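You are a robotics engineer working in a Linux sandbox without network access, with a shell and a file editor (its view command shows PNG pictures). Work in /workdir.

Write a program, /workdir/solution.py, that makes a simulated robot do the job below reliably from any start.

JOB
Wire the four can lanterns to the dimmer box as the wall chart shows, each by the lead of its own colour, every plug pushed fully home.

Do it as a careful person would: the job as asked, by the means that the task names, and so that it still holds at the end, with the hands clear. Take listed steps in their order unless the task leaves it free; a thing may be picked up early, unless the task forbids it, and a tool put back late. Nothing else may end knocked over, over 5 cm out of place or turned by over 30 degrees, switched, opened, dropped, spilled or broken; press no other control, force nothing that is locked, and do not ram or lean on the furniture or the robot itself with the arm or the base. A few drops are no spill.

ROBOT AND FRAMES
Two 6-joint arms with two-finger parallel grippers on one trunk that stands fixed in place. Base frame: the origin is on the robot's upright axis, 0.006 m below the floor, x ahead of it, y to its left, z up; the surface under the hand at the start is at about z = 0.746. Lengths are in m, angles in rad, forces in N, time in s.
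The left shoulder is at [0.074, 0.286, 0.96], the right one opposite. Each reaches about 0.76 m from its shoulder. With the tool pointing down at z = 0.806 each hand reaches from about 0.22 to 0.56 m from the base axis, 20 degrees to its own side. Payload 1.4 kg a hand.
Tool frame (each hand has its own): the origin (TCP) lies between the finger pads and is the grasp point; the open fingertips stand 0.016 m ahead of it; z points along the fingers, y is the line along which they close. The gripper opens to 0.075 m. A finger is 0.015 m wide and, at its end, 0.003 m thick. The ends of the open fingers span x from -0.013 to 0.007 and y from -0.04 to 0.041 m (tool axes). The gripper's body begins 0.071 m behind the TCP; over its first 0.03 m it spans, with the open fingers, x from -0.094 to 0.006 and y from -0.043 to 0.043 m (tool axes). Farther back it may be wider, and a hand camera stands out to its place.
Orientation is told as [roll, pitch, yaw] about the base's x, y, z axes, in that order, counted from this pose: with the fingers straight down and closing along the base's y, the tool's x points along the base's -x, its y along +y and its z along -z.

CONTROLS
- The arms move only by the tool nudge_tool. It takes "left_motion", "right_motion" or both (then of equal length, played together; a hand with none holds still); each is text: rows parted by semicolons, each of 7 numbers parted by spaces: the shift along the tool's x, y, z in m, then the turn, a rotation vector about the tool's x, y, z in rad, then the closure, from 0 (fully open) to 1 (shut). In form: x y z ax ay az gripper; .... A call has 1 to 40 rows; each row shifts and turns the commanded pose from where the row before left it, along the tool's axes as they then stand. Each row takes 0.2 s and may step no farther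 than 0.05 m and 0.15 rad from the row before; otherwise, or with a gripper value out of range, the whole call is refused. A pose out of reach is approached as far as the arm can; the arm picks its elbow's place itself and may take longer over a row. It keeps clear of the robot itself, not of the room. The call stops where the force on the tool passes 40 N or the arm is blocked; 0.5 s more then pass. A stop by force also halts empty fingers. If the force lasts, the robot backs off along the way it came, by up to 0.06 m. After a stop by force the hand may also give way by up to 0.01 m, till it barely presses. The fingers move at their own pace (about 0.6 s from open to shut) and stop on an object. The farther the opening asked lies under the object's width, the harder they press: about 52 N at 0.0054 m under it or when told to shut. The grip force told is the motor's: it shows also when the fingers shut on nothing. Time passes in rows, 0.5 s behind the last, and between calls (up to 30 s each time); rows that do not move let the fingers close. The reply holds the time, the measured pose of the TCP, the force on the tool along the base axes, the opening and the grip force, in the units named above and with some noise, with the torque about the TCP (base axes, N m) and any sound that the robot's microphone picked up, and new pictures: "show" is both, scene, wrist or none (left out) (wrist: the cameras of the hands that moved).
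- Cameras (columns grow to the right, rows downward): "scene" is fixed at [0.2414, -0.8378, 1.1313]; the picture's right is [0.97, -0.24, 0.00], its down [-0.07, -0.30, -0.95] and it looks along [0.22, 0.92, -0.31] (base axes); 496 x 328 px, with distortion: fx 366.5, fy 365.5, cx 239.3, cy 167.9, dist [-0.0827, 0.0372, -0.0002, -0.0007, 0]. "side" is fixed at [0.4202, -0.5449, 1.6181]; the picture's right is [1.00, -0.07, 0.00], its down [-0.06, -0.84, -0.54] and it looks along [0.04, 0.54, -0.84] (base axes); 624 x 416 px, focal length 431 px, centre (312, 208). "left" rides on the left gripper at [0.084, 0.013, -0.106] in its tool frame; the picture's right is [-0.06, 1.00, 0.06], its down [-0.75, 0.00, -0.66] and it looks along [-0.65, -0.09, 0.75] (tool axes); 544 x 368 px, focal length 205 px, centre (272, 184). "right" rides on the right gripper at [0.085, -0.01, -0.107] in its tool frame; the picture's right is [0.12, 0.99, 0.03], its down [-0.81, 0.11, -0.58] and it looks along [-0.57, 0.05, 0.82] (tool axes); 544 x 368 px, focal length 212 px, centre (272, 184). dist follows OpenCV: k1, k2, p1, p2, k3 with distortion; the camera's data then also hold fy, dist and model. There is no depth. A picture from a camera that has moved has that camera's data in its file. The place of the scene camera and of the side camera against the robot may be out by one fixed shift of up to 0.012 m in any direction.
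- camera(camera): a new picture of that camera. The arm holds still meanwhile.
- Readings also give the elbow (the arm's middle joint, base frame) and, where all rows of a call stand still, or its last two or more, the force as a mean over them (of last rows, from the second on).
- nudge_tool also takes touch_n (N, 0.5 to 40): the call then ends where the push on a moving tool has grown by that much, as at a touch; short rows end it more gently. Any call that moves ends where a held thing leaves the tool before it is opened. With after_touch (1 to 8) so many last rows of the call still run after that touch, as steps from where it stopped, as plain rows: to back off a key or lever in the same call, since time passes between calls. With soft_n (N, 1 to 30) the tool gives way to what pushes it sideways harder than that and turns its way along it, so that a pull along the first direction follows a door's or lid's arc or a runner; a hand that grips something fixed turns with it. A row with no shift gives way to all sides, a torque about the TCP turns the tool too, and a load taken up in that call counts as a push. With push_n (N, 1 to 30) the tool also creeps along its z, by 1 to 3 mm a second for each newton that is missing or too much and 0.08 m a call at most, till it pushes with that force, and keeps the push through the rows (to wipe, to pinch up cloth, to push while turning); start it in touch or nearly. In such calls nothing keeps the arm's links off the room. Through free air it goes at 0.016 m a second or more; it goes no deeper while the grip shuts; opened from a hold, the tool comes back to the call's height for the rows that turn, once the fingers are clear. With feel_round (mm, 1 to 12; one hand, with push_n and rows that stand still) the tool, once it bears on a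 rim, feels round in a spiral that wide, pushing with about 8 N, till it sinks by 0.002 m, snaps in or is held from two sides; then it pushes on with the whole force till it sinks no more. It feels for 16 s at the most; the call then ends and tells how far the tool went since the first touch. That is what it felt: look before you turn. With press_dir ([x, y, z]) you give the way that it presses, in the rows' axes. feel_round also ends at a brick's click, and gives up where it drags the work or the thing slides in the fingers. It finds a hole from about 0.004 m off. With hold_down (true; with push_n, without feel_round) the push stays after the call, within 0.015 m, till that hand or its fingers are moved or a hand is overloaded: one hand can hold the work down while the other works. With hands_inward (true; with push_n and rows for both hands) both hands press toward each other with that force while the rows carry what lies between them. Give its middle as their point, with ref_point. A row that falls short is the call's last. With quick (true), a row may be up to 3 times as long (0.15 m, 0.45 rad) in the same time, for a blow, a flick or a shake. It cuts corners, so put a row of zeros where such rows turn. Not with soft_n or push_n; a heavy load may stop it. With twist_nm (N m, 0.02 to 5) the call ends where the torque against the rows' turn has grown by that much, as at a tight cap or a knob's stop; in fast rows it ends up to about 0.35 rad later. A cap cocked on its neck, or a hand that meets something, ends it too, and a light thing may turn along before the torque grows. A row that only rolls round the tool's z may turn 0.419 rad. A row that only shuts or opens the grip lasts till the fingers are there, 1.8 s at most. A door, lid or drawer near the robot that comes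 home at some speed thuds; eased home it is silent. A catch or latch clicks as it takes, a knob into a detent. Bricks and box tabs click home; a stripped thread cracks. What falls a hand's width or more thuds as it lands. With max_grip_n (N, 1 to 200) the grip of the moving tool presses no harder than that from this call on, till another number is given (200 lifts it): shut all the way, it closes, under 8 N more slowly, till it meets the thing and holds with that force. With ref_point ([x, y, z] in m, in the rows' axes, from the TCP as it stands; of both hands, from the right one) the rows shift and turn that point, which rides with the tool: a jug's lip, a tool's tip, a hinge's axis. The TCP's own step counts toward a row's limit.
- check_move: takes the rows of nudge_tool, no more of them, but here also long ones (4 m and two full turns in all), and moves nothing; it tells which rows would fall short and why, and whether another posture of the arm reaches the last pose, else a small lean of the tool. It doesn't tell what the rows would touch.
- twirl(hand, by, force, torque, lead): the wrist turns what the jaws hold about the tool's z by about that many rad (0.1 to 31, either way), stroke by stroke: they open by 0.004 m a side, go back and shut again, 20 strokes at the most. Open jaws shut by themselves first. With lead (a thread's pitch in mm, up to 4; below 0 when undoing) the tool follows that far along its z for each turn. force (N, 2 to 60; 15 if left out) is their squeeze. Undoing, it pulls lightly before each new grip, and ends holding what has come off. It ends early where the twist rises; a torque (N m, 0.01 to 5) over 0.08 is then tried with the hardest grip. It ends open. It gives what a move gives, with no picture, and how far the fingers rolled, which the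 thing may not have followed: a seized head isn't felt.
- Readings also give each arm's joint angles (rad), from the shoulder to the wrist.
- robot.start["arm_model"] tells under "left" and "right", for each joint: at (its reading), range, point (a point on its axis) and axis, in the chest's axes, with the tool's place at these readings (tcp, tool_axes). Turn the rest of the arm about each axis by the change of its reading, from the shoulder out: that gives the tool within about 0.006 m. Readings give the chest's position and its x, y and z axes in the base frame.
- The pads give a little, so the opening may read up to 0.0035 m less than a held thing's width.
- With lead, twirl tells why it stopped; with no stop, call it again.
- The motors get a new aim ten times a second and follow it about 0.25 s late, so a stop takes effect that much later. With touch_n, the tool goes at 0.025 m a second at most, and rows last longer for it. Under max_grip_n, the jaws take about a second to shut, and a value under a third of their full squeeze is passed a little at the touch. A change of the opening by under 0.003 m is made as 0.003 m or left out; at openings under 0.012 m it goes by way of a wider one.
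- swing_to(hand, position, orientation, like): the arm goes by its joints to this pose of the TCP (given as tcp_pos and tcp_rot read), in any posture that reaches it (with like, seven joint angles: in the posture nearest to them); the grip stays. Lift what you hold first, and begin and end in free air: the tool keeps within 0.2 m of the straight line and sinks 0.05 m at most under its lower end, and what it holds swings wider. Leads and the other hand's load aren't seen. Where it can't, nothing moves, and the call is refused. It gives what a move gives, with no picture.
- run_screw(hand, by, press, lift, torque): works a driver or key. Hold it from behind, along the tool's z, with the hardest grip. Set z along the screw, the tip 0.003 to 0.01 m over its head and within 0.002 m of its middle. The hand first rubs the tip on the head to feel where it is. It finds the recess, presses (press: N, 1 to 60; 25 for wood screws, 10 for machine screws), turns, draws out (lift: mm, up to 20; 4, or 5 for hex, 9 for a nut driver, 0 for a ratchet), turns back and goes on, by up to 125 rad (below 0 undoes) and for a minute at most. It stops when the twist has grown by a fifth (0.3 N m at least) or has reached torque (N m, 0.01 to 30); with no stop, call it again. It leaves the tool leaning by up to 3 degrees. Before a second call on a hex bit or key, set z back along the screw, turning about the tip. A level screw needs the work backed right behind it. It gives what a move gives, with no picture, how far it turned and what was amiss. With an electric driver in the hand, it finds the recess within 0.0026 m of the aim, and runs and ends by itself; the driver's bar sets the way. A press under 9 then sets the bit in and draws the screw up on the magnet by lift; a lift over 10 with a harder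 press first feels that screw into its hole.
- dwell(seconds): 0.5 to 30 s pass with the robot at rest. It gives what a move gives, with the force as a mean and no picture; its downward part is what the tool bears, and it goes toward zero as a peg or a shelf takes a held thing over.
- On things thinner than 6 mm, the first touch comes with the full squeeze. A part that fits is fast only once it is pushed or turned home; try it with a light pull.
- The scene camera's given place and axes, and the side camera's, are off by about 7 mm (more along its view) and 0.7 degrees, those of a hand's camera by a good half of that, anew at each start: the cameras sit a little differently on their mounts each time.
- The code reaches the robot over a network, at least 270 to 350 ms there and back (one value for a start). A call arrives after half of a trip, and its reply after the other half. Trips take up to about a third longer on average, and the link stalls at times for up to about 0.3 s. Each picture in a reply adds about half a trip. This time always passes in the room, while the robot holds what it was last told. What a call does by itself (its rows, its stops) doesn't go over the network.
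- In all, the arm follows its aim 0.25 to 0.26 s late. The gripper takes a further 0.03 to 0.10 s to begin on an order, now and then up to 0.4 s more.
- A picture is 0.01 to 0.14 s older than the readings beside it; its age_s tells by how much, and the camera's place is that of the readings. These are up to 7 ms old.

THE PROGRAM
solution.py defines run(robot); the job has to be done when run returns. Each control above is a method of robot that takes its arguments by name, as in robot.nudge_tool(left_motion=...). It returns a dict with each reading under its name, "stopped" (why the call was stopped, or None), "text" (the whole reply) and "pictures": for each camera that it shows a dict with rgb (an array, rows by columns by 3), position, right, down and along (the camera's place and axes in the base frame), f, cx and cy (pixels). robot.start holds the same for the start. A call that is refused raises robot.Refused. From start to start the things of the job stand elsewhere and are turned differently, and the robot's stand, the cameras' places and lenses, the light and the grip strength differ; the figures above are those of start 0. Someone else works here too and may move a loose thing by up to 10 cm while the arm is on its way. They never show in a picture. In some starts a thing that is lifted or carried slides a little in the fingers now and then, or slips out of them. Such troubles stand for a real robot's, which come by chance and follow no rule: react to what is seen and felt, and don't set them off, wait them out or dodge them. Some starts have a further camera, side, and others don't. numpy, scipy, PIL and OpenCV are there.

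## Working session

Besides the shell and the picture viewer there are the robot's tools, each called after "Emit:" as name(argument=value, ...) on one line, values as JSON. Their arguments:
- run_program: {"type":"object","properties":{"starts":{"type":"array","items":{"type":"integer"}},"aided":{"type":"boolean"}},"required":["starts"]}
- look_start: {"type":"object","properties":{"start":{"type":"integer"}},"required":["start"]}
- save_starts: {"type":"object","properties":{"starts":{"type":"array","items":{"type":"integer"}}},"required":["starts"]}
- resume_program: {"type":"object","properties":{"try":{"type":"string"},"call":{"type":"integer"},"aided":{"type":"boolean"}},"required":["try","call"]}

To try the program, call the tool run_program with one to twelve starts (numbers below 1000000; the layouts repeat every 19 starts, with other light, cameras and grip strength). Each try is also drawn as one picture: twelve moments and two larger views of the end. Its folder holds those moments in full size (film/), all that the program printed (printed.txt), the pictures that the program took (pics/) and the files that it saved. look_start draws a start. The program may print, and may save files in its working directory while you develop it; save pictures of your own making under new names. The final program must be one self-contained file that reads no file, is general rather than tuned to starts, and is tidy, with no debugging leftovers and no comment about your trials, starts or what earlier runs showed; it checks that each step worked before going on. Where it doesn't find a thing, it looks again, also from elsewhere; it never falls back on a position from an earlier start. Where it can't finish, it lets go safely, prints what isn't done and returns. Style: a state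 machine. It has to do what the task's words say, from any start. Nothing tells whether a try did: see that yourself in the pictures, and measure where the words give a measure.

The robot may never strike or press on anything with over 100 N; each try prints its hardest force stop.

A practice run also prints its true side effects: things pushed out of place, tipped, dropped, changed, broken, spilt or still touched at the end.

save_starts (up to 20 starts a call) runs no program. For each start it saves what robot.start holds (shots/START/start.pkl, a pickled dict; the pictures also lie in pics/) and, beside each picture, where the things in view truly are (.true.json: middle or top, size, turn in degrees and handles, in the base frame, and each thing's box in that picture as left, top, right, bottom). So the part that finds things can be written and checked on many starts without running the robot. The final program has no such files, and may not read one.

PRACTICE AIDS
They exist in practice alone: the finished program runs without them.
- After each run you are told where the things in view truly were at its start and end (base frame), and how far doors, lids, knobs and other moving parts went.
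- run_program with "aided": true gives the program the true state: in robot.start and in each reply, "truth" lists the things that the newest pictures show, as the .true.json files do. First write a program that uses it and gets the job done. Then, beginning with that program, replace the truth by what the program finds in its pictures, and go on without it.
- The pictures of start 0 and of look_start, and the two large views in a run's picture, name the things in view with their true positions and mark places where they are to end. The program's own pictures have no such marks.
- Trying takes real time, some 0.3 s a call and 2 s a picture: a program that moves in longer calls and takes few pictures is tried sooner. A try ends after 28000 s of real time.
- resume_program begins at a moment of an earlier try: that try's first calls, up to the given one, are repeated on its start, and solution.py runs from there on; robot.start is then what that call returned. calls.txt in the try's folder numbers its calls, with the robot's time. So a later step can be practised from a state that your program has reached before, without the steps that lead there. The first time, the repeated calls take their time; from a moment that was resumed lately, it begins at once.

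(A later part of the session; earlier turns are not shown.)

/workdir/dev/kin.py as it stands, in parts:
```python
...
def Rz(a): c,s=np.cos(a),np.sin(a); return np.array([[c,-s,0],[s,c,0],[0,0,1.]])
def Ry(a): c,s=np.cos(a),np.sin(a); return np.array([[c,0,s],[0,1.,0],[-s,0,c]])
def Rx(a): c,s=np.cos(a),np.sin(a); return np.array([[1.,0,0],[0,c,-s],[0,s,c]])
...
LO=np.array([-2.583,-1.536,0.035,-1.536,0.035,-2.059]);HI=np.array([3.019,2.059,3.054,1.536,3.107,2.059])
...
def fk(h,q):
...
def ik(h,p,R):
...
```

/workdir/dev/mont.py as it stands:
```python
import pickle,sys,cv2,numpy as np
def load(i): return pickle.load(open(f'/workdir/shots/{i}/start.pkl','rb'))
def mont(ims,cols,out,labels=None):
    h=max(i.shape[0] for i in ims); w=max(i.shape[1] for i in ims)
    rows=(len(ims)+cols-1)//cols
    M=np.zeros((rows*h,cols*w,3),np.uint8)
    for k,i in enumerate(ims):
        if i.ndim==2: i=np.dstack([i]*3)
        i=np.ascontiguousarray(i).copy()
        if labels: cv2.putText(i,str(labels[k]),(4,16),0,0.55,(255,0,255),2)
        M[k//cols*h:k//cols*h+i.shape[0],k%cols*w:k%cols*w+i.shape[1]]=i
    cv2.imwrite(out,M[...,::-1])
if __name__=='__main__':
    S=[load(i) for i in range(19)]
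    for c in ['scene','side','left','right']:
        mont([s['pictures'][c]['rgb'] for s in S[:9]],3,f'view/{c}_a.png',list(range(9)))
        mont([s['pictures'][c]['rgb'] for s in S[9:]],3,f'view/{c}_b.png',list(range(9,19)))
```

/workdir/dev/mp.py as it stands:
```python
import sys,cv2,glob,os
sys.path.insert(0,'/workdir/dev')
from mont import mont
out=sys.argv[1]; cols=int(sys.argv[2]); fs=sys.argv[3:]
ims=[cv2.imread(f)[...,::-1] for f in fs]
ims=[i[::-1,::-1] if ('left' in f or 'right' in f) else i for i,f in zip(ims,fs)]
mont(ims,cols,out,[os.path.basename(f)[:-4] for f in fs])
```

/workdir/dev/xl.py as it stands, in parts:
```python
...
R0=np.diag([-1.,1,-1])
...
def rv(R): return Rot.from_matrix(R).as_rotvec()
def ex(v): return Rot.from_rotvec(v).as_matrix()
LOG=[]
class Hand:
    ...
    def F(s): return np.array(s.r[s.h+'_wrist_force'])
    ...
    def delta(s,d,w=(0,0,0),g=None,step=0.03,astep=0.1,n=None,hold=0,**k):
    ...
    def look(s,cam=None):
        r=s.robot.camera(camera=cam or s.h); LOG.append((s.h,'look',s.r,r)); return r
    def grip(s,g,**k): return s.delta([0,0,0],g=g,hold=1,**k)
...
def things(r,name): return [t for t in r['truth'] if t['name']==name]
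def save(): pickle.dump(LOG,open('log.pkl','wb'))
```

```bash
cd /workdir; cat >> dev/xl.py <<'E'
from kin import *
def pose(head,lean,roll=0):
    """tool axes: heading of the plug, lean forward, roll about the heading"""
    return Rz(head)@Rx(roll)@Ry(-lean)@R0
class Arm(Hand):
    def __init__(s,robot,h):
        Hand.__init__(s,robot,h); s.sync()
        s.b=np.array([9,17,16,17,15,12])*1e-3; s.bias=np.zeros(6)
        f='/workdir/dev/resume.pkl'
        if s.r['time_s']>0 and os.path.exists(f):
            for e in pickle.load(open(f,'rb')):
                if e[0]==h and e[1]=='cmd' and e[2]<=s.r['time_s']+0.3: s.cp,s.cR,s.g=e[3]
    def sync(s): s.cp,s.cR=s.p,s.R
    @property
    def q(s): return ik(s.h,s.p,s.R)
    @property
    def qc(s): return ik(s.h,s.cp,s.cR)
    def rows(s,rows,**k):
        r=Hand.rows(s,rows,**k)
        for x in rows: s.cp=s.cp+s.cR@x[:3]; s.cR=s.cR@ex(x[3:6])
        if 'now the measured' in r['text']: s.sync()
        LOG.append((s.h,'cmd',r['time_s'],(s.cp,s.cR,s.g)))
        return r
    def extra(s): return [l for l in Hand.extra(s) if 'mean force' not in l]
    def send(s,Q,hold=1,**k):
        rows=[];p,R=s.cp,s.cR
        for q in Q:
            p1,R1,_,_=fk(s.h,q)
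            w=rv(R.T@R1); m=int(max(np.linalg.norm(p1-p)/0.049,np.linalg.norm(w)/0.149))+1
            d=(p1-p)/m
            for i in range(m): rows.append([*(R.T@d),*(w/m),s.g]); R=R@ex(w/m)
            p,R=p1,R1
        rows+=[[0]*6+[s.g]]*hold
        for i in range(0,len(rows),40): r=s.rows(rows[i:i+40],**k)
        return r
    def move(s,p,R,g=None,step=0.03,astep=0.1,it=1,tol=0.0008,**k):
        if g is not None: s.g=g
        p=np.array(p,float)
        for t in range(it):
            p0,R0_=s.p,s.R; w=rv(R0_.T@R)
            if t and np.linalg.norm(p-p0)<tol and np.linalg.norm(w)<0.015: break
            n=int(max(np.linalg.norm(p-p0)/step,np.linalg.norm(w)/astep))+1
            qp=s.q; off=s.qc-qp; Q=[]
            for i in range(1,n+1):
                q=ik(s.h,p0+(p-p0)*i/n,R0_@ex(w*i/n))
                assert q is not None and (q>LO).all() and (q<HI).all(),('unreachable',q)
                d=q-qp; want=s.bias+np.sign(d)*s.b
                if t: want=np.where(np.sign(d)*(off-want)>0,off,want)
                off=np.where(abs(d)>0.0015,want,off); Q.append(q+off); qp=q
            r=s.send(Q,**k)
            if r['stopped']: break
        return s.r
    def say(s,t=''):
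        print(t,s.h[0],'t',s.r['time_s'],'p',s.p,'rpy',s.r[s.h+'_tcp_rot'],'F',s.r.get(s.h+'_mean force',s.F),'w',s.r[s.h+'_width'],'gf',s.r[s.h+'_grip_force'],'dq',np.round((s.qc-s.q)*1000).astype(int))
def plug(r,col,near):
    t=min(things(r,col+' plug'),key=lambda t:np.linalg.norm(np.array(t['centre'])-near)); p=np.array(t['centre'])
    L=things(r,col+' lead')[0]
    q=min([np.array(x) for x in L['corners']],key=lambda q:abs(np.linalg.norm(q-p)-.021))
    return p,(p-q)/np.linalg.norm(p-q),t
def quiet(f):
    def run(robot):
        import sys,traceback
        o=sys.stdout; sys.stdout=open('out.txt','w',buffering=1)
        try: f(robot)
        except Exception: traceback.print_exc(file=sys.stdout)
        finally: save(); sys.stdout=o
    return run
E
cat > dev/last.sh <<'E'
cd /workdir; d=$(ls -d runs/* | sort -t/ -k2 -n | tail -1); echo $d; cut -c1-${2:-260} $d/out.txt; python3 dev/mp.py view/m.png ${1:-3} $(ls $d/pics/*.png | grep -v 000_) 2>/dev/null
E
cat > solution.py <<'E'
import sys; sys.path.insert(0,'/workdir/dev')
from xl import *
@quiet
def run(robot):
    H=Arm(robot,'right'); L=Arm(robot,'left')
    L.move([0.28,0.35,0.98],pose(0,0.3))
    p,a,_=plug(H.r,'red',[.27,-.28,.75]); hd=np.arctan2(a[1],a[0]); ln=0.65
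    H.move([0.3,-0.2,0.95],pose(-0.5,0.4),g=0.55)
    G=p-a*0.002
    H.move(G+[0,0,0.07],pose(hd,ln),it=3); H.say(); H.look()
    H.move(G+[0,0,0.03],pose(hd,ln),it=3); H.say(); H.look()
    for z in (0.02,0.015,0.01,0.005,0.0,-0.005):
        H.move(G+[0,0,z],pose(hd,ln),step=0.004,hold=2); H.say()
        if H.F[2]>5.5: break
    H.look()
    H.grip(1); H.say(); H.look(); H.look('scene')
    def rel():
        r=H.look(); p,a,t=plug(r,'red',H.p); print('   plug in tool',H.R.T@(p-H.p),H.R.T@a,t['tilt'],t['yaw'],p)
    rel()
    H.move(H.p+[0,0,0.04],pose(hd,ln),it=2); H.say(); rel()
    H.move([0.33,-0.2,0.80],pose(-0.8,ln),it=2); H.say(); rel()
    H.move([0.36,-0.13,0.79],pose(-0.157,ln),it=2); H.say(); rel()
    H.move([0.41,-0.134,0.78],pose(-0.157,ln),it=2); H.say(); rel(); H.look('scene')
E
```

```text
(no output)
```

Emit:
run_program(starts=[11], aided=true)

```text
start 11: the program ran to its end; ended at 5 s after 2 calls; force stops 0; side effects: none; picture: runs/007_start11/film.png
truly, at the start (base frame, m): green lead middle [0.288, 0.159, 0.748]; green plug middle [0.405, 0.346, 0.751], turned -137.0 degrees; green plug middle [0.22, -0.054, 0.751], turned -100.0 degrees; red lead middle [0.313, -0.053, 0.748]; red plug middle [0.359, 0.172, 0.751], turned -40.0 degrees; red plug middle [0.268, -0.279, 0.751], turned -55.0 degrees; blue lead middle [0.398, 0.051, 0.748]; blue plug middle [0.448, 0.271, 0.751], turned -100.0 degrees; blue plug middle [0.388, -0.155, 0.751], turned -102.0 degrees; yellow lead middle [0.43, -0.126, 0.748]; yellow plug middle [0.435, 0.104, 0.751], turned -112.0 degrees; yellow plug middle [0.425, -0.356, 0.751], turned -105.0 degrees; green can lantern middle [0.503, -0.148, 0.83], turned -99.0 degrees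; dimmer box middle [0.517, 0.018, 0.784], turned -96.0 degrees; blue can lantern middle [0.501, -0.279, 0.83], turned -46.0 degrees; red can lantern middle [0.504, 0.323, 0.83], turned -117.0 degrees
truly, at the end (base frame, m): green lead middle [0.288, 0.159, 0.748]; green plug middle [0.405, 0.346, 0.751], turned -137.0 degrees; green plug middle [0.22, -0.054, 0.751], turned -100.0 degrees; red lead middle [0.313, -0.053, 0.748]; red plug middle [0.359, 0.172, 0.751], turned -40.0 degrees; red plug middle [0.268, -0.279, 0.751], turned -55.0 degrees; blue lead middle [0.398, 0.051, 0.748]; blue plug middle [0.448, 0.271, 0.751], turned -100.0 degrees; blue plug middle [0.388, -0.155, 0.751], turned -102.0 degrees; yellow lead middle [0.43, -0.126, 0.748]; yellow plug middle [0.435, 0.104, 0.751], turned -112.0 degrees; yellow plug middle [0.425, -0.356, 0.751], turned -105.0 degrees; green can lantern middle [0.503, -0.148, 0.83], turned -99.0 degrees; blue can lantern middle [0.501, -0.279, 0.83], turned -46.0 degrees; red can lantern middle [0.504, 0.323, 0.83], turned -117.0 degrees; dimmer box middle [0.517, 0.018, 0.784], turned -96.0 degrees
```

```bash
bash /workdir/dev/last.sh
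```

```text
runs/007_start11
Traceback (most recent call last):
  File "/workdir/dev/xl.py", line 118, in run
    try: f(robot)
         ~^^^^^^^
  File "solution.py", line 10, in run
    H.move(G+[0,0,0.07],pose(hd,ln),it=3); H.say(); H.look()
    ~~~~~~^^^^^^^^^^^^^^^^^^^^^^^^^^^^^^^
  File "/workdir/dev/xl.py", line 100, in move
    assert q is not None and (q>LO).all() and (q<HI).all(),('unreachable',q)
           ^^^^^^^^^^^^^^^^^^^^^^^^^^^^^^^^^^^^^^^^^^^^^^^
AssertionError: ('unreachable', array([0.3959, 0.174 , 2.3201, 0.9872, 2.1155, 2.1505]))
```

View /workdir/view/m.png

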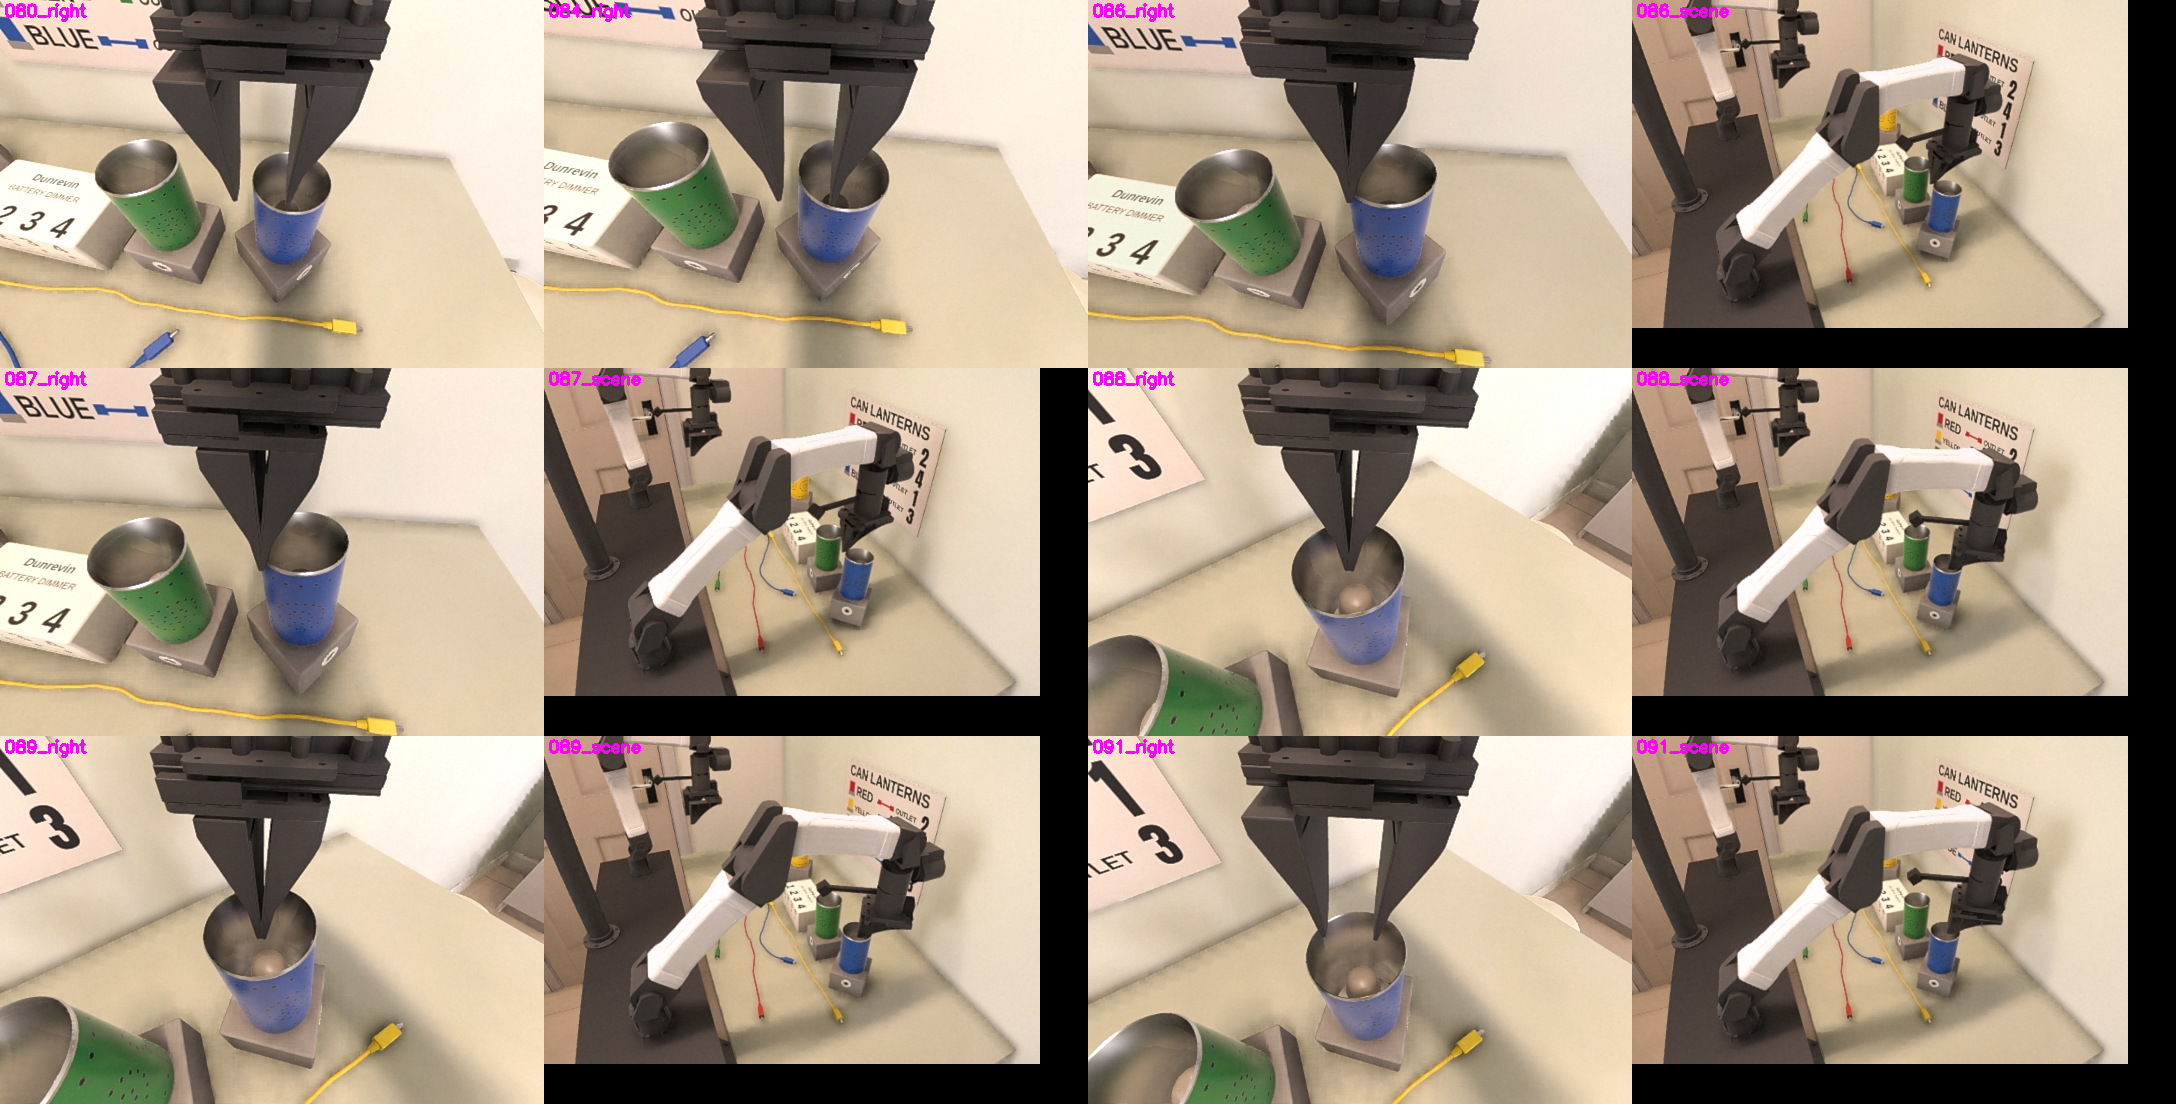

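```bash
cd /workdir; sed -i "s/'red',\[.27,-.28,.75\]/'blue',[.39,-.15,.75]/; s/plug(r,'red'/plug(r,'blue'/; s/\[0.33,-0.2,0.80\],pose(-0.8,ln)/[0.33,-0.1,0.80],pose(0.5,ln)/" solution.py; sed -i 's/^cd \/workdir;/cd \/workdir; rm -f view\/m.png;/' dev/last.sh
```

```text
(no output)
```

Emit:
run_program(starts=[11], aided=true)

```text
start 11: the program ran to its end; ended at 42 s after 32 calls; force stops 0; side effects: blue lead b is still touched; picture: runs/008_start11/film.png
truly, at the start (base frame, m): green lead middle [0.288, 0.159, 0.748]; green plug middle [0.405, 0.346, 0.751], turned -137.0 degrees; green plug middle [0.22, -0.054, 0.751], turned -100.0 degrees; red lead middle [0.313, -0.053, 0.748]; red plug middle [0.359, 0.172, 0.751], turned -40.0 degrees; red plug middle [0.268, -0.279, 0.751], turned -55.0 degrees; blue lead middle [0.398, 0.051, 0.748]; blue plug middle [0.448, 0.271, 0.751], turned -100.0 degrees; blue plug middle [0.388, -0.155, 0.751], turned -102.0 degrees; yellow lead middle [0.43, -0.126, 0.748]; yellow plug middle [0.435, 0.104, 0.751], turned -112.0 degrees; yellow plug middle [0.425, -0.356, 0.751], turned -105.0 degrees; green can lantern middle [0.503, -0.148, 0.83], turned -99.0 degrees; dimmer box middle [0.517, 0.018, 0.784], turned -96.0 degrees; blue can lantern middle [0.501, -0.279, 0.83], turned -46.0 degrees; red can lantern middle [0.504, 0.323, 0.83], turned -117.0 degrees
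truly, at the end (base frame, m): green lead middle [0.288, 0.159, 0.748]; green plug middle [0.405, 0.346, 0.751], turned -137.0 degrees; green plug middle [0.22, -0.054, 0.751], turned -100.0 degrees; red lead middle [0.313, -0.053, 0.748]; red plug middle [0.359, 0.172, 0.751], turned -61.0 degrees; red plug middle [0.268, -0.279, 0.751], turned -52.0 degrees; blue lead middle [0.357, 0.039, 0.752]; blue plug middle [0.441, 0.242, 0.751], turned -51.0 degrees; blue plug middle [0.412, -0.134, 0.772], turned 106.0 degrees; yellow lead middle [0.43, -0.126, 0.748]; yellow plug middle [0.435, 0.104, 0.751], turned -112.0 degrees; yellow plug middle [0.425, -0.356, 0.751], turned -105.0 degrees; green can lantern middle [0.503, -0.148, 0.83], turned -99.0 degrees; blue can lantern middle [0.501, -0.279, 0.83], turned -46.0 degrees; dimmer box middle [0.517, 0.018, 0.784], turned -96.0 degrees; red can lantern middle [0.504, 0.323, 0.83], turned -117.0 degrees
```

```bash
bash /workdir/dev/last.sh
```

```text
runs/008_start11
 r t 9.9 p [ 0.3868 -0.1541  0.8204] rpy [-0.002, -0.656, -0.819] F [2.7 2.  0.7] w 0.0335 gf 0.0 dq [  8 -23  15 -15  15 -13]
 r t 14.3 p [ 0.3862 -0.1529  0.7808] rpy [0.007, -0.649, -0.831] F [ 4.1  2.3 -2.5] w 0.0335 gf 0.0 dq [  7 -22  14 -17  17   6]
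 r t 16.6 p [ 0.3851 -0.1537  0.7702] rpy [0.003, -0.649, -0.82] F [0.06, 0.01, 1.94] w 0.0335 gf 0.0 dq [  6  20   6  -8  19 -12]
 r t 18.2 p [ 0.3882 -0.1518  0.767 ] rpy [0.007, -0.651, -0.824] F [-2.88, -2.51, 1.49] w 0.0335 gf 0.0 dq [  4  17 -10 -18  18 -14]
 r t 19.8 p [ 0.3853 -0.1543  0.7601] rpy [-0.005, -0.651, -0.815] F [-0.04, 0.72, 2.86] w 0.0335 gf 0.2 dq [  3  16  12 -15  17 -13]
 r t 21.5 p [ 0.3854 -0.1544  0.7598] rpy [-0.007, -0.651, -0.811] F [-2.03, 0.05, 5.59] w 0.0335 gf 0.2 dq [  2  30   9 -30  15  -8]
 r t 23.5 p [ 0.3861 -0.155   0.76  ] rpy [-0.007, -0.656, -0.806] F [-1.38, 0.4, 6.54] w 0.0111 gf 55.0 dq [  3  31   6 -23  11   0]
   plug in tool [0.0044 0.     0.008 ] [-0.7923  0.0249  0.6097] 90 84.0 [ 0.387 -0.156  0.751]
 r t 27.6 p [ 0.3836 -0.1569  0.7977] rpy [-0.003, -0.648, -0.817] F [-1.3 -0.5  2.3] w 0.0111 gf 55.0 dq [-8 20  1 -5 17 -9]
   plug in tool [0.0056 0.0002 0.0079] [-0.7969  0.0334  0.6032] 89 -61.0 [ 0.384 -0.157  0.788]
 r t 33.2 p [ 0.3295 -0.1012  0.8002] rpy [0.004, -0.651, 0.499] F [ 1.9  2.2 -1.8] w 0.0111 gf 55.2 dq [ -4 -18  11 -19  -9 -14]
   plug in tool [0.0031 0.0012 0.008 ] [-0.8329  0.0059  0.5533] 90 116.0 [ 0.331 -0.099  0.792]
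 r t 37.5 p [ 0.3612 -0.1295  0.7903] rpy [0.002, -0.654, -0.169] F [-2.5 -3.3  0.9] w 0.0111 gf 54.9 dq [  8  17 -16 -20  16   7]
   plug in tool [ 0.0034 -0.0012  0.0078] [-0.7935 -0.0204  0.6082] 90 120.0 [ 0.363 -0.131  0.782]
 r t 40.6 p [ 0.4094 -0.1325  0.7797] rpy [0.0, -0.651, -0.146] F [-1.9 -1.5  1.5] w 0.0111 gf 55.0 dq [  6  17 -21  24 -15 -11]
   plug in tool [ 0.0024 -0.0011  0.0078] [-0.8231  0.0041  0.5678] 90 105.0 [ 0.412 -0.134  0.772]
```

View /workdir/view/m.png

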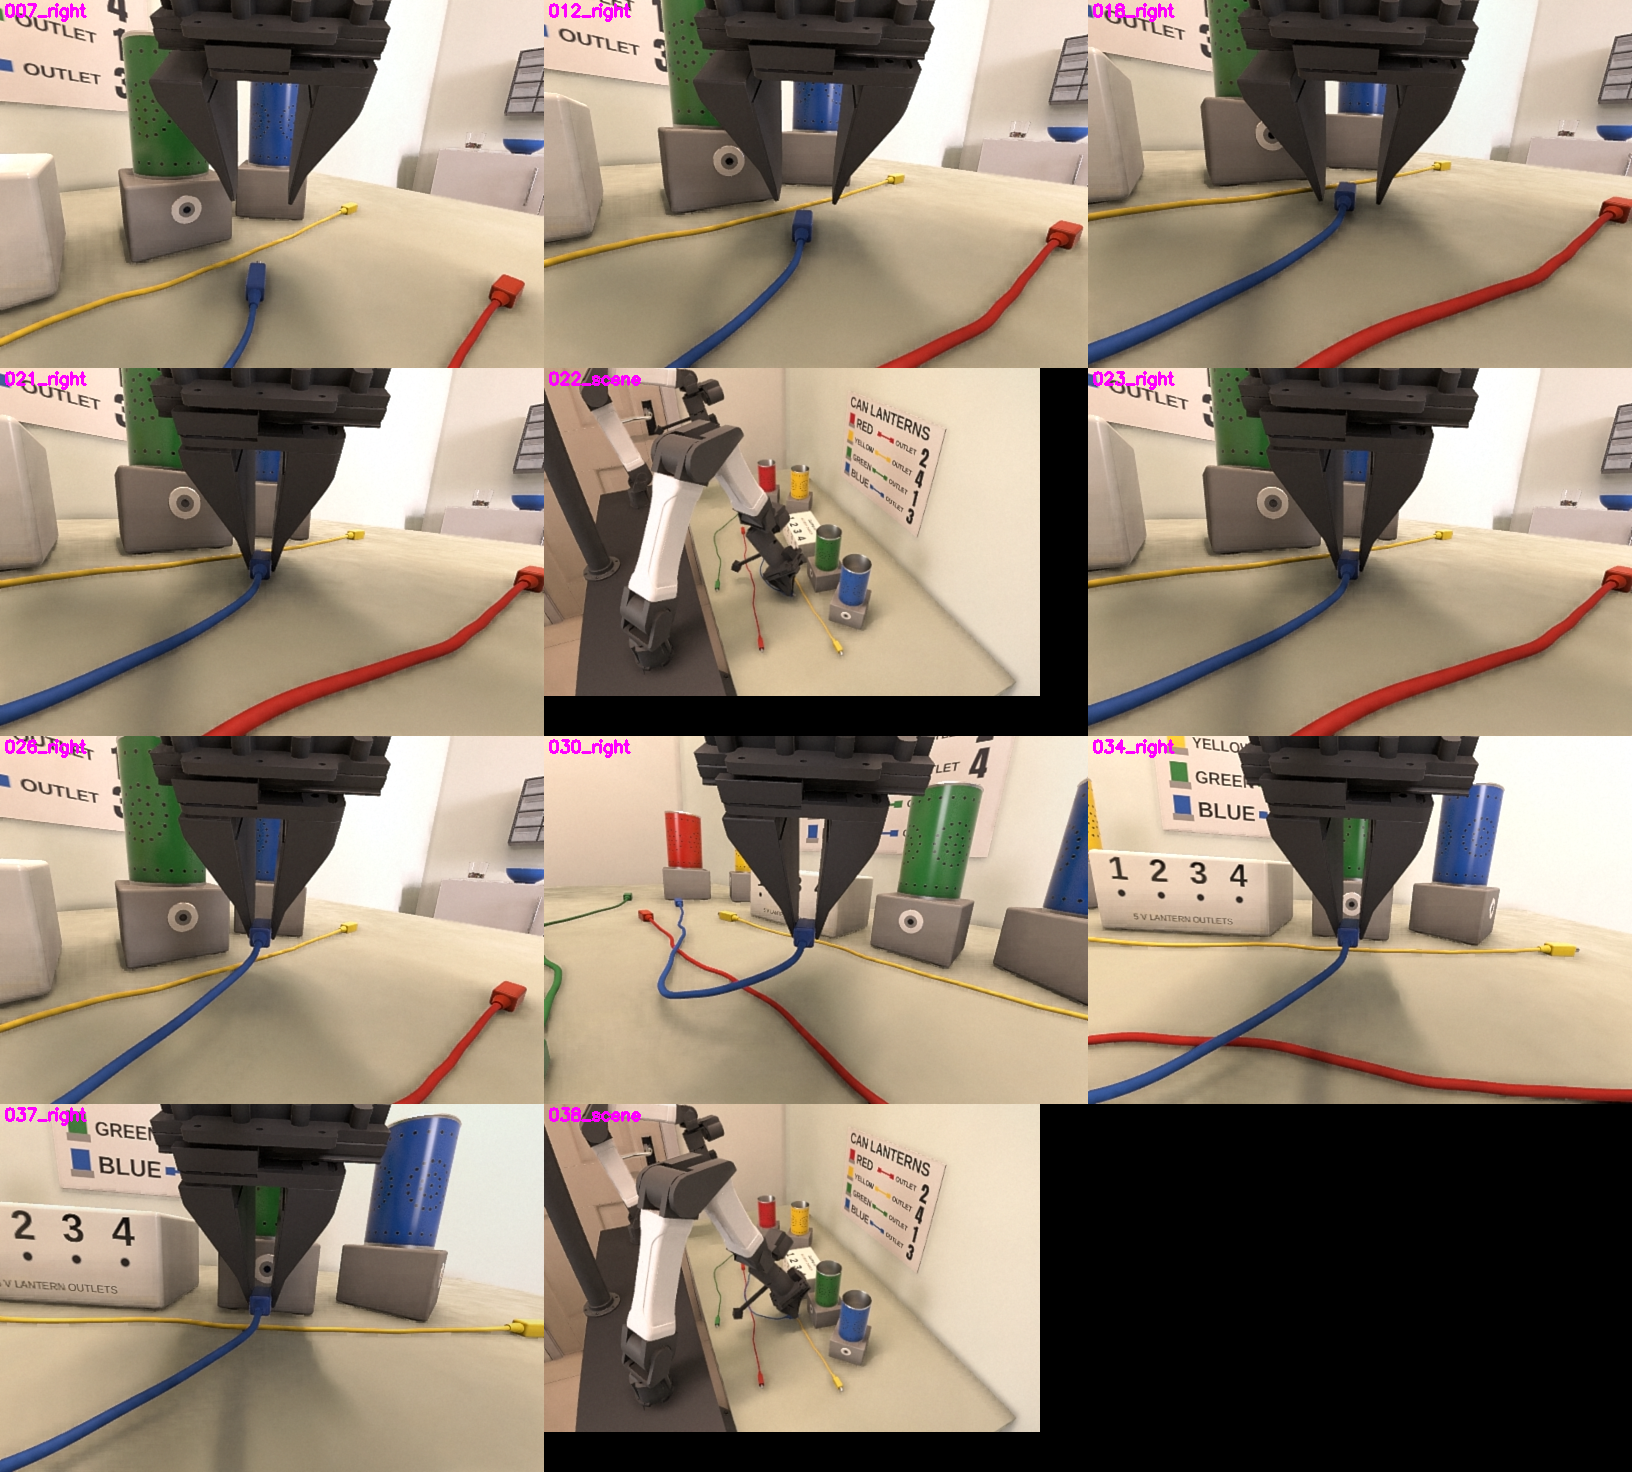

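```bash
cd /workdir; cat > dev/zoom.py <<'E'
import sys,cv2,numpy as np
sys.path.insert(0,'/workdir/dev')
from mont import mont
def crop(f,x,y,w,h,z,grid=True):
    im=cv2.imread(f)[::-1,::-1,::-1] if isinstance(f,str) else f
    c=cv2.resize(np.ascontiguousarray(im[y:y+h,x:x+w]),None,fx=z,fy=z,interpolation=cv2.INTER_CUBIC)
    if grid:
        for u in range((x+9)//10*10,x+w,10):
            cv2.line(c,(int((u-x+.5)*z),0),(int((u-x+.5)*z),6),(255,0,255))
            if u%20==0: cv2.putText(c,str(u),(int((u-x)*z)-10,18),0,.35,(255,0,255))
        for v in range((y+9)//10*10,y+h,10):
            cv2.line(c,(0,int((v-y+.5)*z)),(6,int((v-y+.5)*z)),(255,0,255))
            if v%20==0: cv2.putText(c,str(v),(8,int((v-y+.5)*z)+4),0,.35,(255,0,255))
    return c
E
cat > /tmp/a.py <<'E'
import sys; sys.path.insert(0,'dev')
from zoom import *
a='runs/008_start11/pics/';b='runs/003_start11/pics/'
mont([crop(a+'021_right.png',100,80,200,140,4),crop(b+'011_right.png',165,130,200,140,4),crop(b+'004_right.png',370,300,100,68,8),crop(a+'037_right.png',215,150,100,70,8)],2,'view/m.png')
E
python3 /tmp/a.py
```

```text
(no output)
```

View /workdir/view/m.png

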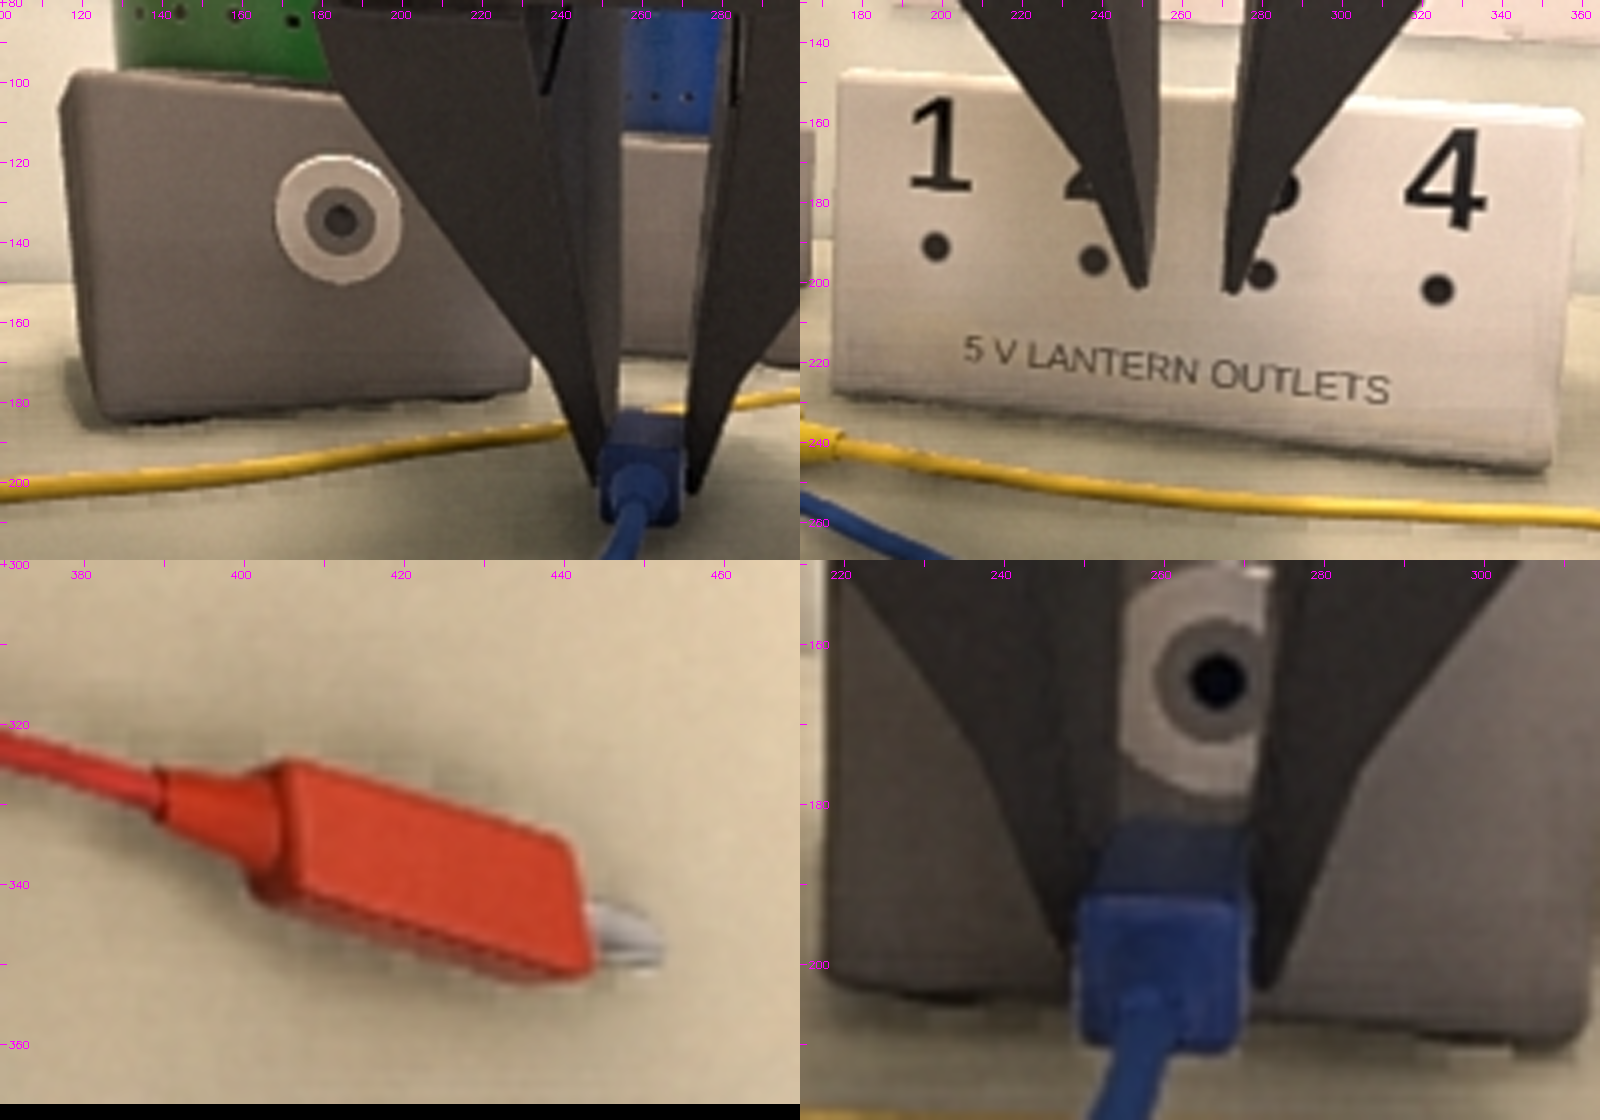

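```bash
cd /workdir; cat > /tmp/a.py <<'E'
import json,numpy as np
np.set_printoptions(precision=1,suppress=True)
def face(f,c,yaw,d,pts):
    j=json.load(open(f+'.json'));a=np.radians(yaw);u=np.array([np.cos(a),np.sin(a),0]);n=np.array([u[1],-u[0],0]);o=np.array(c)+n*d
    for x,y in pts:
        r=np.array(j['along'])+(543-x-j['cx'])/j['f']*np.array(j['right'])+(367-y-j['cy'])/j['f']*np.array(j['down'])
        P=j['position']+r*((o-j['position'])@n)/(r@n)
        print((x,y),1000*np.array([(P-o)@u,P[2]-o[2]]),end='; ')
    print()
face('runs/008_start11/pics/021_right',[.503,-.148,.745],-99,.042,[(184.7,134),(168,134),(199.5,134),(184,117.5),(184,150),(118,97),(125,184),(232,177)])
face('runs/003_start11/pics/011_right',[.517,.018,.745],-96,.0485,[(198.5,191),(238,194.5),(280,198),(324,202),(174,147),(360,157),(352,246),(172.5,227)])
E
python3 /tmp/a.py; cp runs/008_start11/log.pkl dev/resume.pkl
cat > solution.py <<'E'
import sys; sys.path.insert(0,'/workdir/dev')
from xl import *
@quiet
def run(robot):
    H=Arm(robot,'right'); H.b*=0.7; ln=0.65
    hd=np.radians(-9); ax=np.array([np.cos(hd),np.sin(hd),0]); u=np.array([-ax[1],ax[0],0])
    S=np.array([.503,-.148,.745+0.0405])-ax*0.0415
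    def rel():
        r=H.look(); p,a,t=plug(r,'blue',H.p); l=things(r,'green can lantern')[0]
        e=p+ax*0.023-S; print('   tip rel',1000*np.array([e@ax,e@u,e[2]]),t['tilt'],l['centre'],l['yaw'],l['tilt']); return e
    for i in range(3):
        e=rel()
        H.move(H.p-e-ax*0.004,pose(hd,ln),it=2,step=0.005); H.say()
    rel()
    for i in range(14):
        H.delta(ax*0.003,n=2,hold=2); H.say(); rel()
    H.look('scene')
E
```

```text
(184.7, 134) [ 5.4 35.5]; (168, 134) [-6.3 35.2]; (199.5, 134) [16.6 35.9]; (184, 117.5) [ 5.2 47.4]; (184, 150) [ 4.6 23.6]; (118, 97) [-34.7  57. ]; (125, 184) [-35.2   0.8]; (232, 177) [45.4 -0.6]; 
(198.5, 191) [-51.3  38.4]; (238, 194.5) [-15.8  37.9]; (280, 198) [20.2 37.7]; (324, 202) [56.1 37.1]; (174, 147) [-74.5  75.3]; (360, 157) [80.8 74.8]; (352, 246) [81.1  2.7]; (172.5, 227) [-75.3   3.8]; 
```

Emit:
resume_program(try="008_start11", call=30, aided=true)

```text
start 11: the program ran to its end; ended at 81 s after 38 calls; force stops 0; side effects: blue lead b is still touched; lantern green is still touched; picture: runs/009_start11/film.png
truly, at the start (base frame, m): green lead middle [0.288, 0.159, 0.748]; green plug middle [0.405, 0.346, 0.751], turned -137.0 degrees; green plug middle [0.22, -0.054, 0.751], turned -100.0 degrees; red lead middle [0.313, -0.053, 0.748]; red plug middle [0.359, 0.172, 0.751], turned -40.0 degrees; red plug middle [0.268, -0.279, 0.751], turned -55.0 degrees; blue lead middle [0.398, 0.051, 0.748]; blue plug middle [0.448, 0.271, 0.751], turned -100.0 degrees; blue plug middle [0.388, -0.155, 0.751], turned -102.0 degrees; yellow lead middle [0.43, -0.126, 0.748]; yellow plug middle [0.435, 0.104, 0.751], turned -112.0 degrees; yellow plug middle [0.425, -0.356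, 0.751], turned -105.0 degrees; green can lantern middle [0.503, -0.148, 0.83], turned -99.0 degrees; dimmer box middle [0.517, 0.018, 0.784], turned -96.0 degrees; blue can lantern middle [0.501, -0.279, 0.83], turned -46.0 degrees; red can lantern middle [0.504, 0.323, 0.83], turned -117.0 degrees
truly, at the end (base frame, m): green lead middle [0.288, 0.159, 0.748]; green plug middle [0.405, 0.346, 0.751], turned -137.0 degrees; green plug middle [0.22, -0.054, 0.751], turned -100.0 degrees; red lead middle [0.313, -0.053, 0.748]; red plug middle [0.359, 0.172, 0.751], turned -25.0 degrees; red plug middle [0.268, -0.279, 0.751], turned -39.0 degrees; blue lead middle [0.384, 0.03, 0.758]; blue plug middle [0.441, 0.243, 0.751], turned -48.0 degrees; blue plug middle [0.452, -0.149, 0.793], turned 38.0 degrees; yellow lead middle [0.43, -0.126, 0.748]; yellow plug middle [0.435, 0.104, 0.751], turned -112.0 degrees; yellow plug middle [0.425, -0.356, 0.751], turned -105.0 degrees; green can lantern middle [0.519, -0.153, 0.833], turned -92.0 degrees; blue can lantern middle [0.501, -0.279, 0.83], turned -46.0 degrees; dimmer box middle [0.517, 0.018, 0.784], turned -96.0 degrees; red can lantern middle [0.504, 0.323, 0.83], turned -117.0 degrees
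```

```bash
bash /workdir/dev/last.sh
```

```text
runs/009_start11
   tip rel [-27.5697  -0.4079 -13.5   ] 90 [0.503, -0.148, 0.83] -99.0 0
 r t 44.5 p [ 0.4315 -0.1346  0.7926] rpy [-0.004, -0.647, -0.15] F [-4.1 -2.8  0.8] w 0.0111 gf 54.8 dq [  2  16 -20  15 -10   9]
   tip rel [-6.5154  0.9018 -0.5   ] 90 [0.503, -0.148, 0.83] -99.0 0
 r t 47.6 p [ 0.4327 -0.1365  0.792 ] rpy [-0.001, -0.647, -0.155] F [-3.5 -1.6  2. ] w 0.0111 gf 55.4 dq [ -5  16 -19  14  -7  11]
   tip rel [-5.5277  1.0583 -1.5   ] 90 [0.503, -0.148, 0.83] -99.0 0
 r t 49.4 p [ 0.4338 -0.1375  0.7935] rpy [-0.003, -0.647, -0.157] F [-1.5 -0.4 -2.9] w 0.0111 gf 54.6 dq [ -8 -13 -15   6  -8 -11]
   tip rel [-5.3713  0.0706 -0.5   ] 90 [0.503, -0.148, 0.83] -99.0 0
 r t 51.5 p [ 0.4343 -0.1382  0.7939] rpy [-0.009, -0.642, -0.155] F [-3.65, -0.09, -0.84] w 0.0111 gf 55.0 dq [-11  -9 -17  -5 -11 -15]
   tip rel [-4.2272 -0.7607 -0.5   ] 90 [0.503, -0.148, 0.83] -99.0 0
 r t 53.7 p [ 0.4336 -0.1391  0.7943] rpy [-0.017, -0.634, -0.148] F [-5.24, -0.31, -0.72] w 0.0111 gf 55.1 dq [-14  -2 -21 -18 -12 -16]
   tip rel [-5.2148 -0.9171  0.5   ] 89 [0.503, -0.148, 0.83] -99.0 0
 r t 55.8 p [ 0.4352 -0.1395  0.7951] rpy [-0.014, -0.63, -0.147] F [-6.05, -0.88, -0.42] w 0.0111 gf 55.3 dq [-14   4 -25 -21  -7 -15]
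   tip rel [-4.0707 -1.7483  1.5   ] 89 [0.504, -0.148, 0.83] -99.0 1
 r t 57.9 p [ 0.4378 -0.1405  0.7968] rpy [-0.014, -0.632, -0.147] F [-5.99, -0.99, 0.39] w 0.0111 gf 54.4 dq [-13  11 -28 -23  -8 -14]
   tip rel [-1.1077 -1.279   3.5   ] 89 [0.505, -0.149, 0.831] -99.0 2
 r t 60.0 p [ 0.4399 -0.1404  0.7969] rpy [-0.01, -0.63, -0.145] F [-6.92, -1.51, 0.7] w 0.0111 gf 54.8 dq [-13  13 -32 -20  -3 -12]
   tip rel [ 1.0242 -1.9539  3.5   ] 89 [0.506, -0.149, 0.832] -99.0 3
 r t 62.1 p [ 0.4407 -0.1407  0.7975] rpy [-0.011, -0.625, -0.147] F [-8.36, -1.64, 1.24] w 0.0111 gf 54.9 dq [-16  18 -34 -29  -3 -18]
   tip rel [ 2.0118 -1.7974  3.5   ] 89 [0.507, -0.149, 0.832] -99.0 3
 r t 64.2 p [ 0.4423 -0.1418  0.7981] rpy [-0.016, -0.62, -0.147] F [-9.25, -2.17, 2.26] w 0.0111 gf 54.8 dq [-16  21 -33 -41  -5 -21]
   tip rel [ 3.156  -2.6287  4.5   ] 88 [0.508, -0.15, 0.832] -98.0 4
 r t 66.4 p [ 0.4434 -0.1438  0.7985] rpy [-0.019, -0.616, -0.146] F [-10.26, -2.59, 3.75] w 0.0111 gf 54.8 dq [-14  26 -39 -45  -5 -20]
   tip rel [ 4.4565 -4.4476  4.5   ] 88 [0.51, -0.151, 0.832] -97.0 4
 r t 68.5 p [ 0.4453 -0.1457  0.7992] rpy [-0.026, -0.611, -0.145] F [-10.92, -2.76, 4.39] w 0.0111 gf 54.8 dq [-13  29 -37 -57  -8 -20]
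   tip rel [ 6.7448 -6.1101  5.5   ] 88 [0.511, -0.152, 0.833] -95.0 4
 r t 70.7 p [ 0.4471 -0.1466  0.7994] rpy [-0.033, -0.609, -0.138] F [-12.08, -3.36, 5.34] w 0.0111 gf 54.7 dq [-15  30 -39 -61 -10 -17]
   tip rel [ 8.8766 -6.785   5.5   ] 88 [0.513, -0.152, 0.833] -94.0 5
 r t 72.8 p [ 0.4488 -0.1471  0.7998] rpy [-0.039, -0.606, -0.134] F [-12.38, -2.96, 5.74] w 0.0111 gf 54.9 dq [-17  32 -38 -68 -13 -17]
   tip rel [11.0084 -7.4598  6.5   ] 88 [0.515, -0.153, 0.833] -93.0 5
 r t 75.0 p [ 0.4503 -0.1482  0.8003] rpy [-0.044, -0.602, -0.129] F [-12.63, -3.21, 5.92] w 0.0111 gf 54.7 dq [-17  35 -40 -74 -14 -14]
   tip rel [12.1525 -8.291   6.5   ] 87 [0.516, -0.153, 0.833] -93.0 5
 r t 77.2 p [ 0.4519 -0.1489  0.801 ] rpy [-0.051, -0.597, -0.122] F [-13.81, -3.14, 7.04] w 0.0111 gf 54.4 dq [-18  37 -39 -84 -15 -11]
   tip rel [13.1402 -8.1346  7.5   ] 87 [0.518, -0.153, 0.833] -92.0 6
 r t 79.3 p [ 0.453  -0.1493  0.801 ] rpy [-0.054, -0.593, -0.12] F [-14.35, -3.12, 7.6] w 0.0111 gf 55.1 dq [-20  39 -42 -88 -16 -13]
   tip rel [14.2843 -8.9658  7.5   ] 87 [0.519, -0.153, 0.833] -92.0 6
```

```bash
cd /workdir; cat > /tmp/a.py <<'E'
import sys,glob; sys.path.insert(0,'dev')
from zoom import *
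fs=sorted(glob.glob('runs/009_start11/pics/*right.png'));print(len(fs))
sc=cv2.imread(sorted(glob.glob('runs/009_start11/pics/*scene.png'))[-1])[...,::-1]
mont([crop(fs[4],180,100,160,130,3),crop(fs[-1],180,100,160,130,3),crop(sc,180,130,160,130,3)],3,'view/m.png')
E
python3 /tmp/a.py
```

```text
18
```

View /workdir/view/m.png

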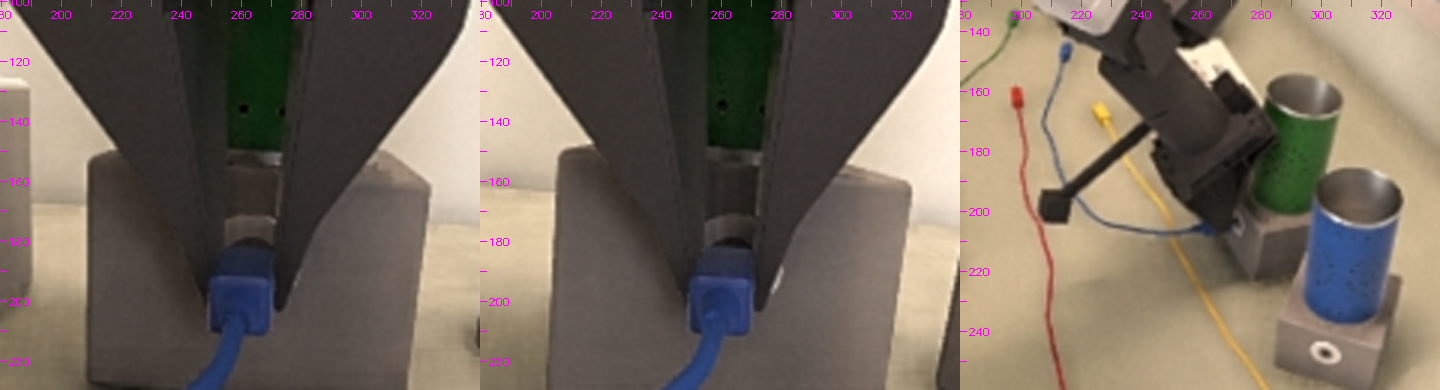

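```bash
cd /workdir; cat > solution.py <<'E'
import sys; sys.path.insert(0,'/workdir/dev')
from xl import *
@quiet
def run(robot):
    H=Arm(robot,'right'); L=Arm(robot,'left'); H.b*=0.7
    L.move([0.3,0.25,0.98],pose(-0.5,0.4))
    p,a,_=plug(H.r,'blue',[.39,-.15,.75]); hd=np.arctan2(a[1],a[0]); ln=0.85
    H.move([0.33,-0.2,0.95],pose(-0.5,0.5),g=0.55)
    G=p-a*0.011
    H.move(G+[0,0,0.04],pose(hd,ln),it=3); H.say()
    for z in (0.02,0.015,0.01,0.007,0.004,0.001,-0.002):
        H.move(G+[0,0,z],pose(hd,ln),step=0.004,hold=2); H.say()
        if H.F[2]>5.0: break
    H.grip(1); H.say(); H.look(); H.look('scene')
    H.move(H.p+[0,0,0.04],pose(hd,ln),it=2)
    H.move([0.40,-0.08,0.80],pose(0,ln),it=2); H.say()
    r=H.look(); p,a,t=plug(r,'blue',H.p); print('   plug in tool',H.R.T@(p-H.p),H.R.T@a,t['tilt'],t['yaw'],p)
    L.move([0.33,0.07,0.90],pose(-1.45,0.9),it=2); L.say(); L.look()
    L.move([0.33,0.07,0.97],pose(-1.45,1.0),it=2); L.say(); L.look()
    L.move([0.40,0.02,0.86],pose(-1.45,0.7),it=2); L.say(); L.look()
    hd=np.radians(-9); ax=np.array([np.cos(hd),np.sin(hd),0]); u=np.array([-ax[1],ax[0],0])
    S=np.array([.503,-.148,.745+0.037])-ax*0.0415
    def rel():
        r=L.look(); p,a,t=plug(r,'blue',H.p); l=things(r,'green can lantern')[0]
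        e=p+ax*0.023-S; print('   tip rel',np.round(1000*np.array([e@ax,e@u,e[2]]),1),t['tilt'],l['centre'],l['yaw'],l['tilt']); return e
    H.move([0.40,-0.13,0.79],pose(hd,ln))
    L.move([0.41,-0.04,0.84],pose(-1.3,0.7),it=2)
    for i in range(3):
        e=rel()
        H.move(H.p-e-ax*0.003,pose(hd,ln),it=2,step=0.005); H.say()
    rel(); H.look()
    for i in range(14):
        H.delta(ax*0.003,n=2,hold=2); H.say(); rel()
    H.look()
E
```

```text
(no output)
```

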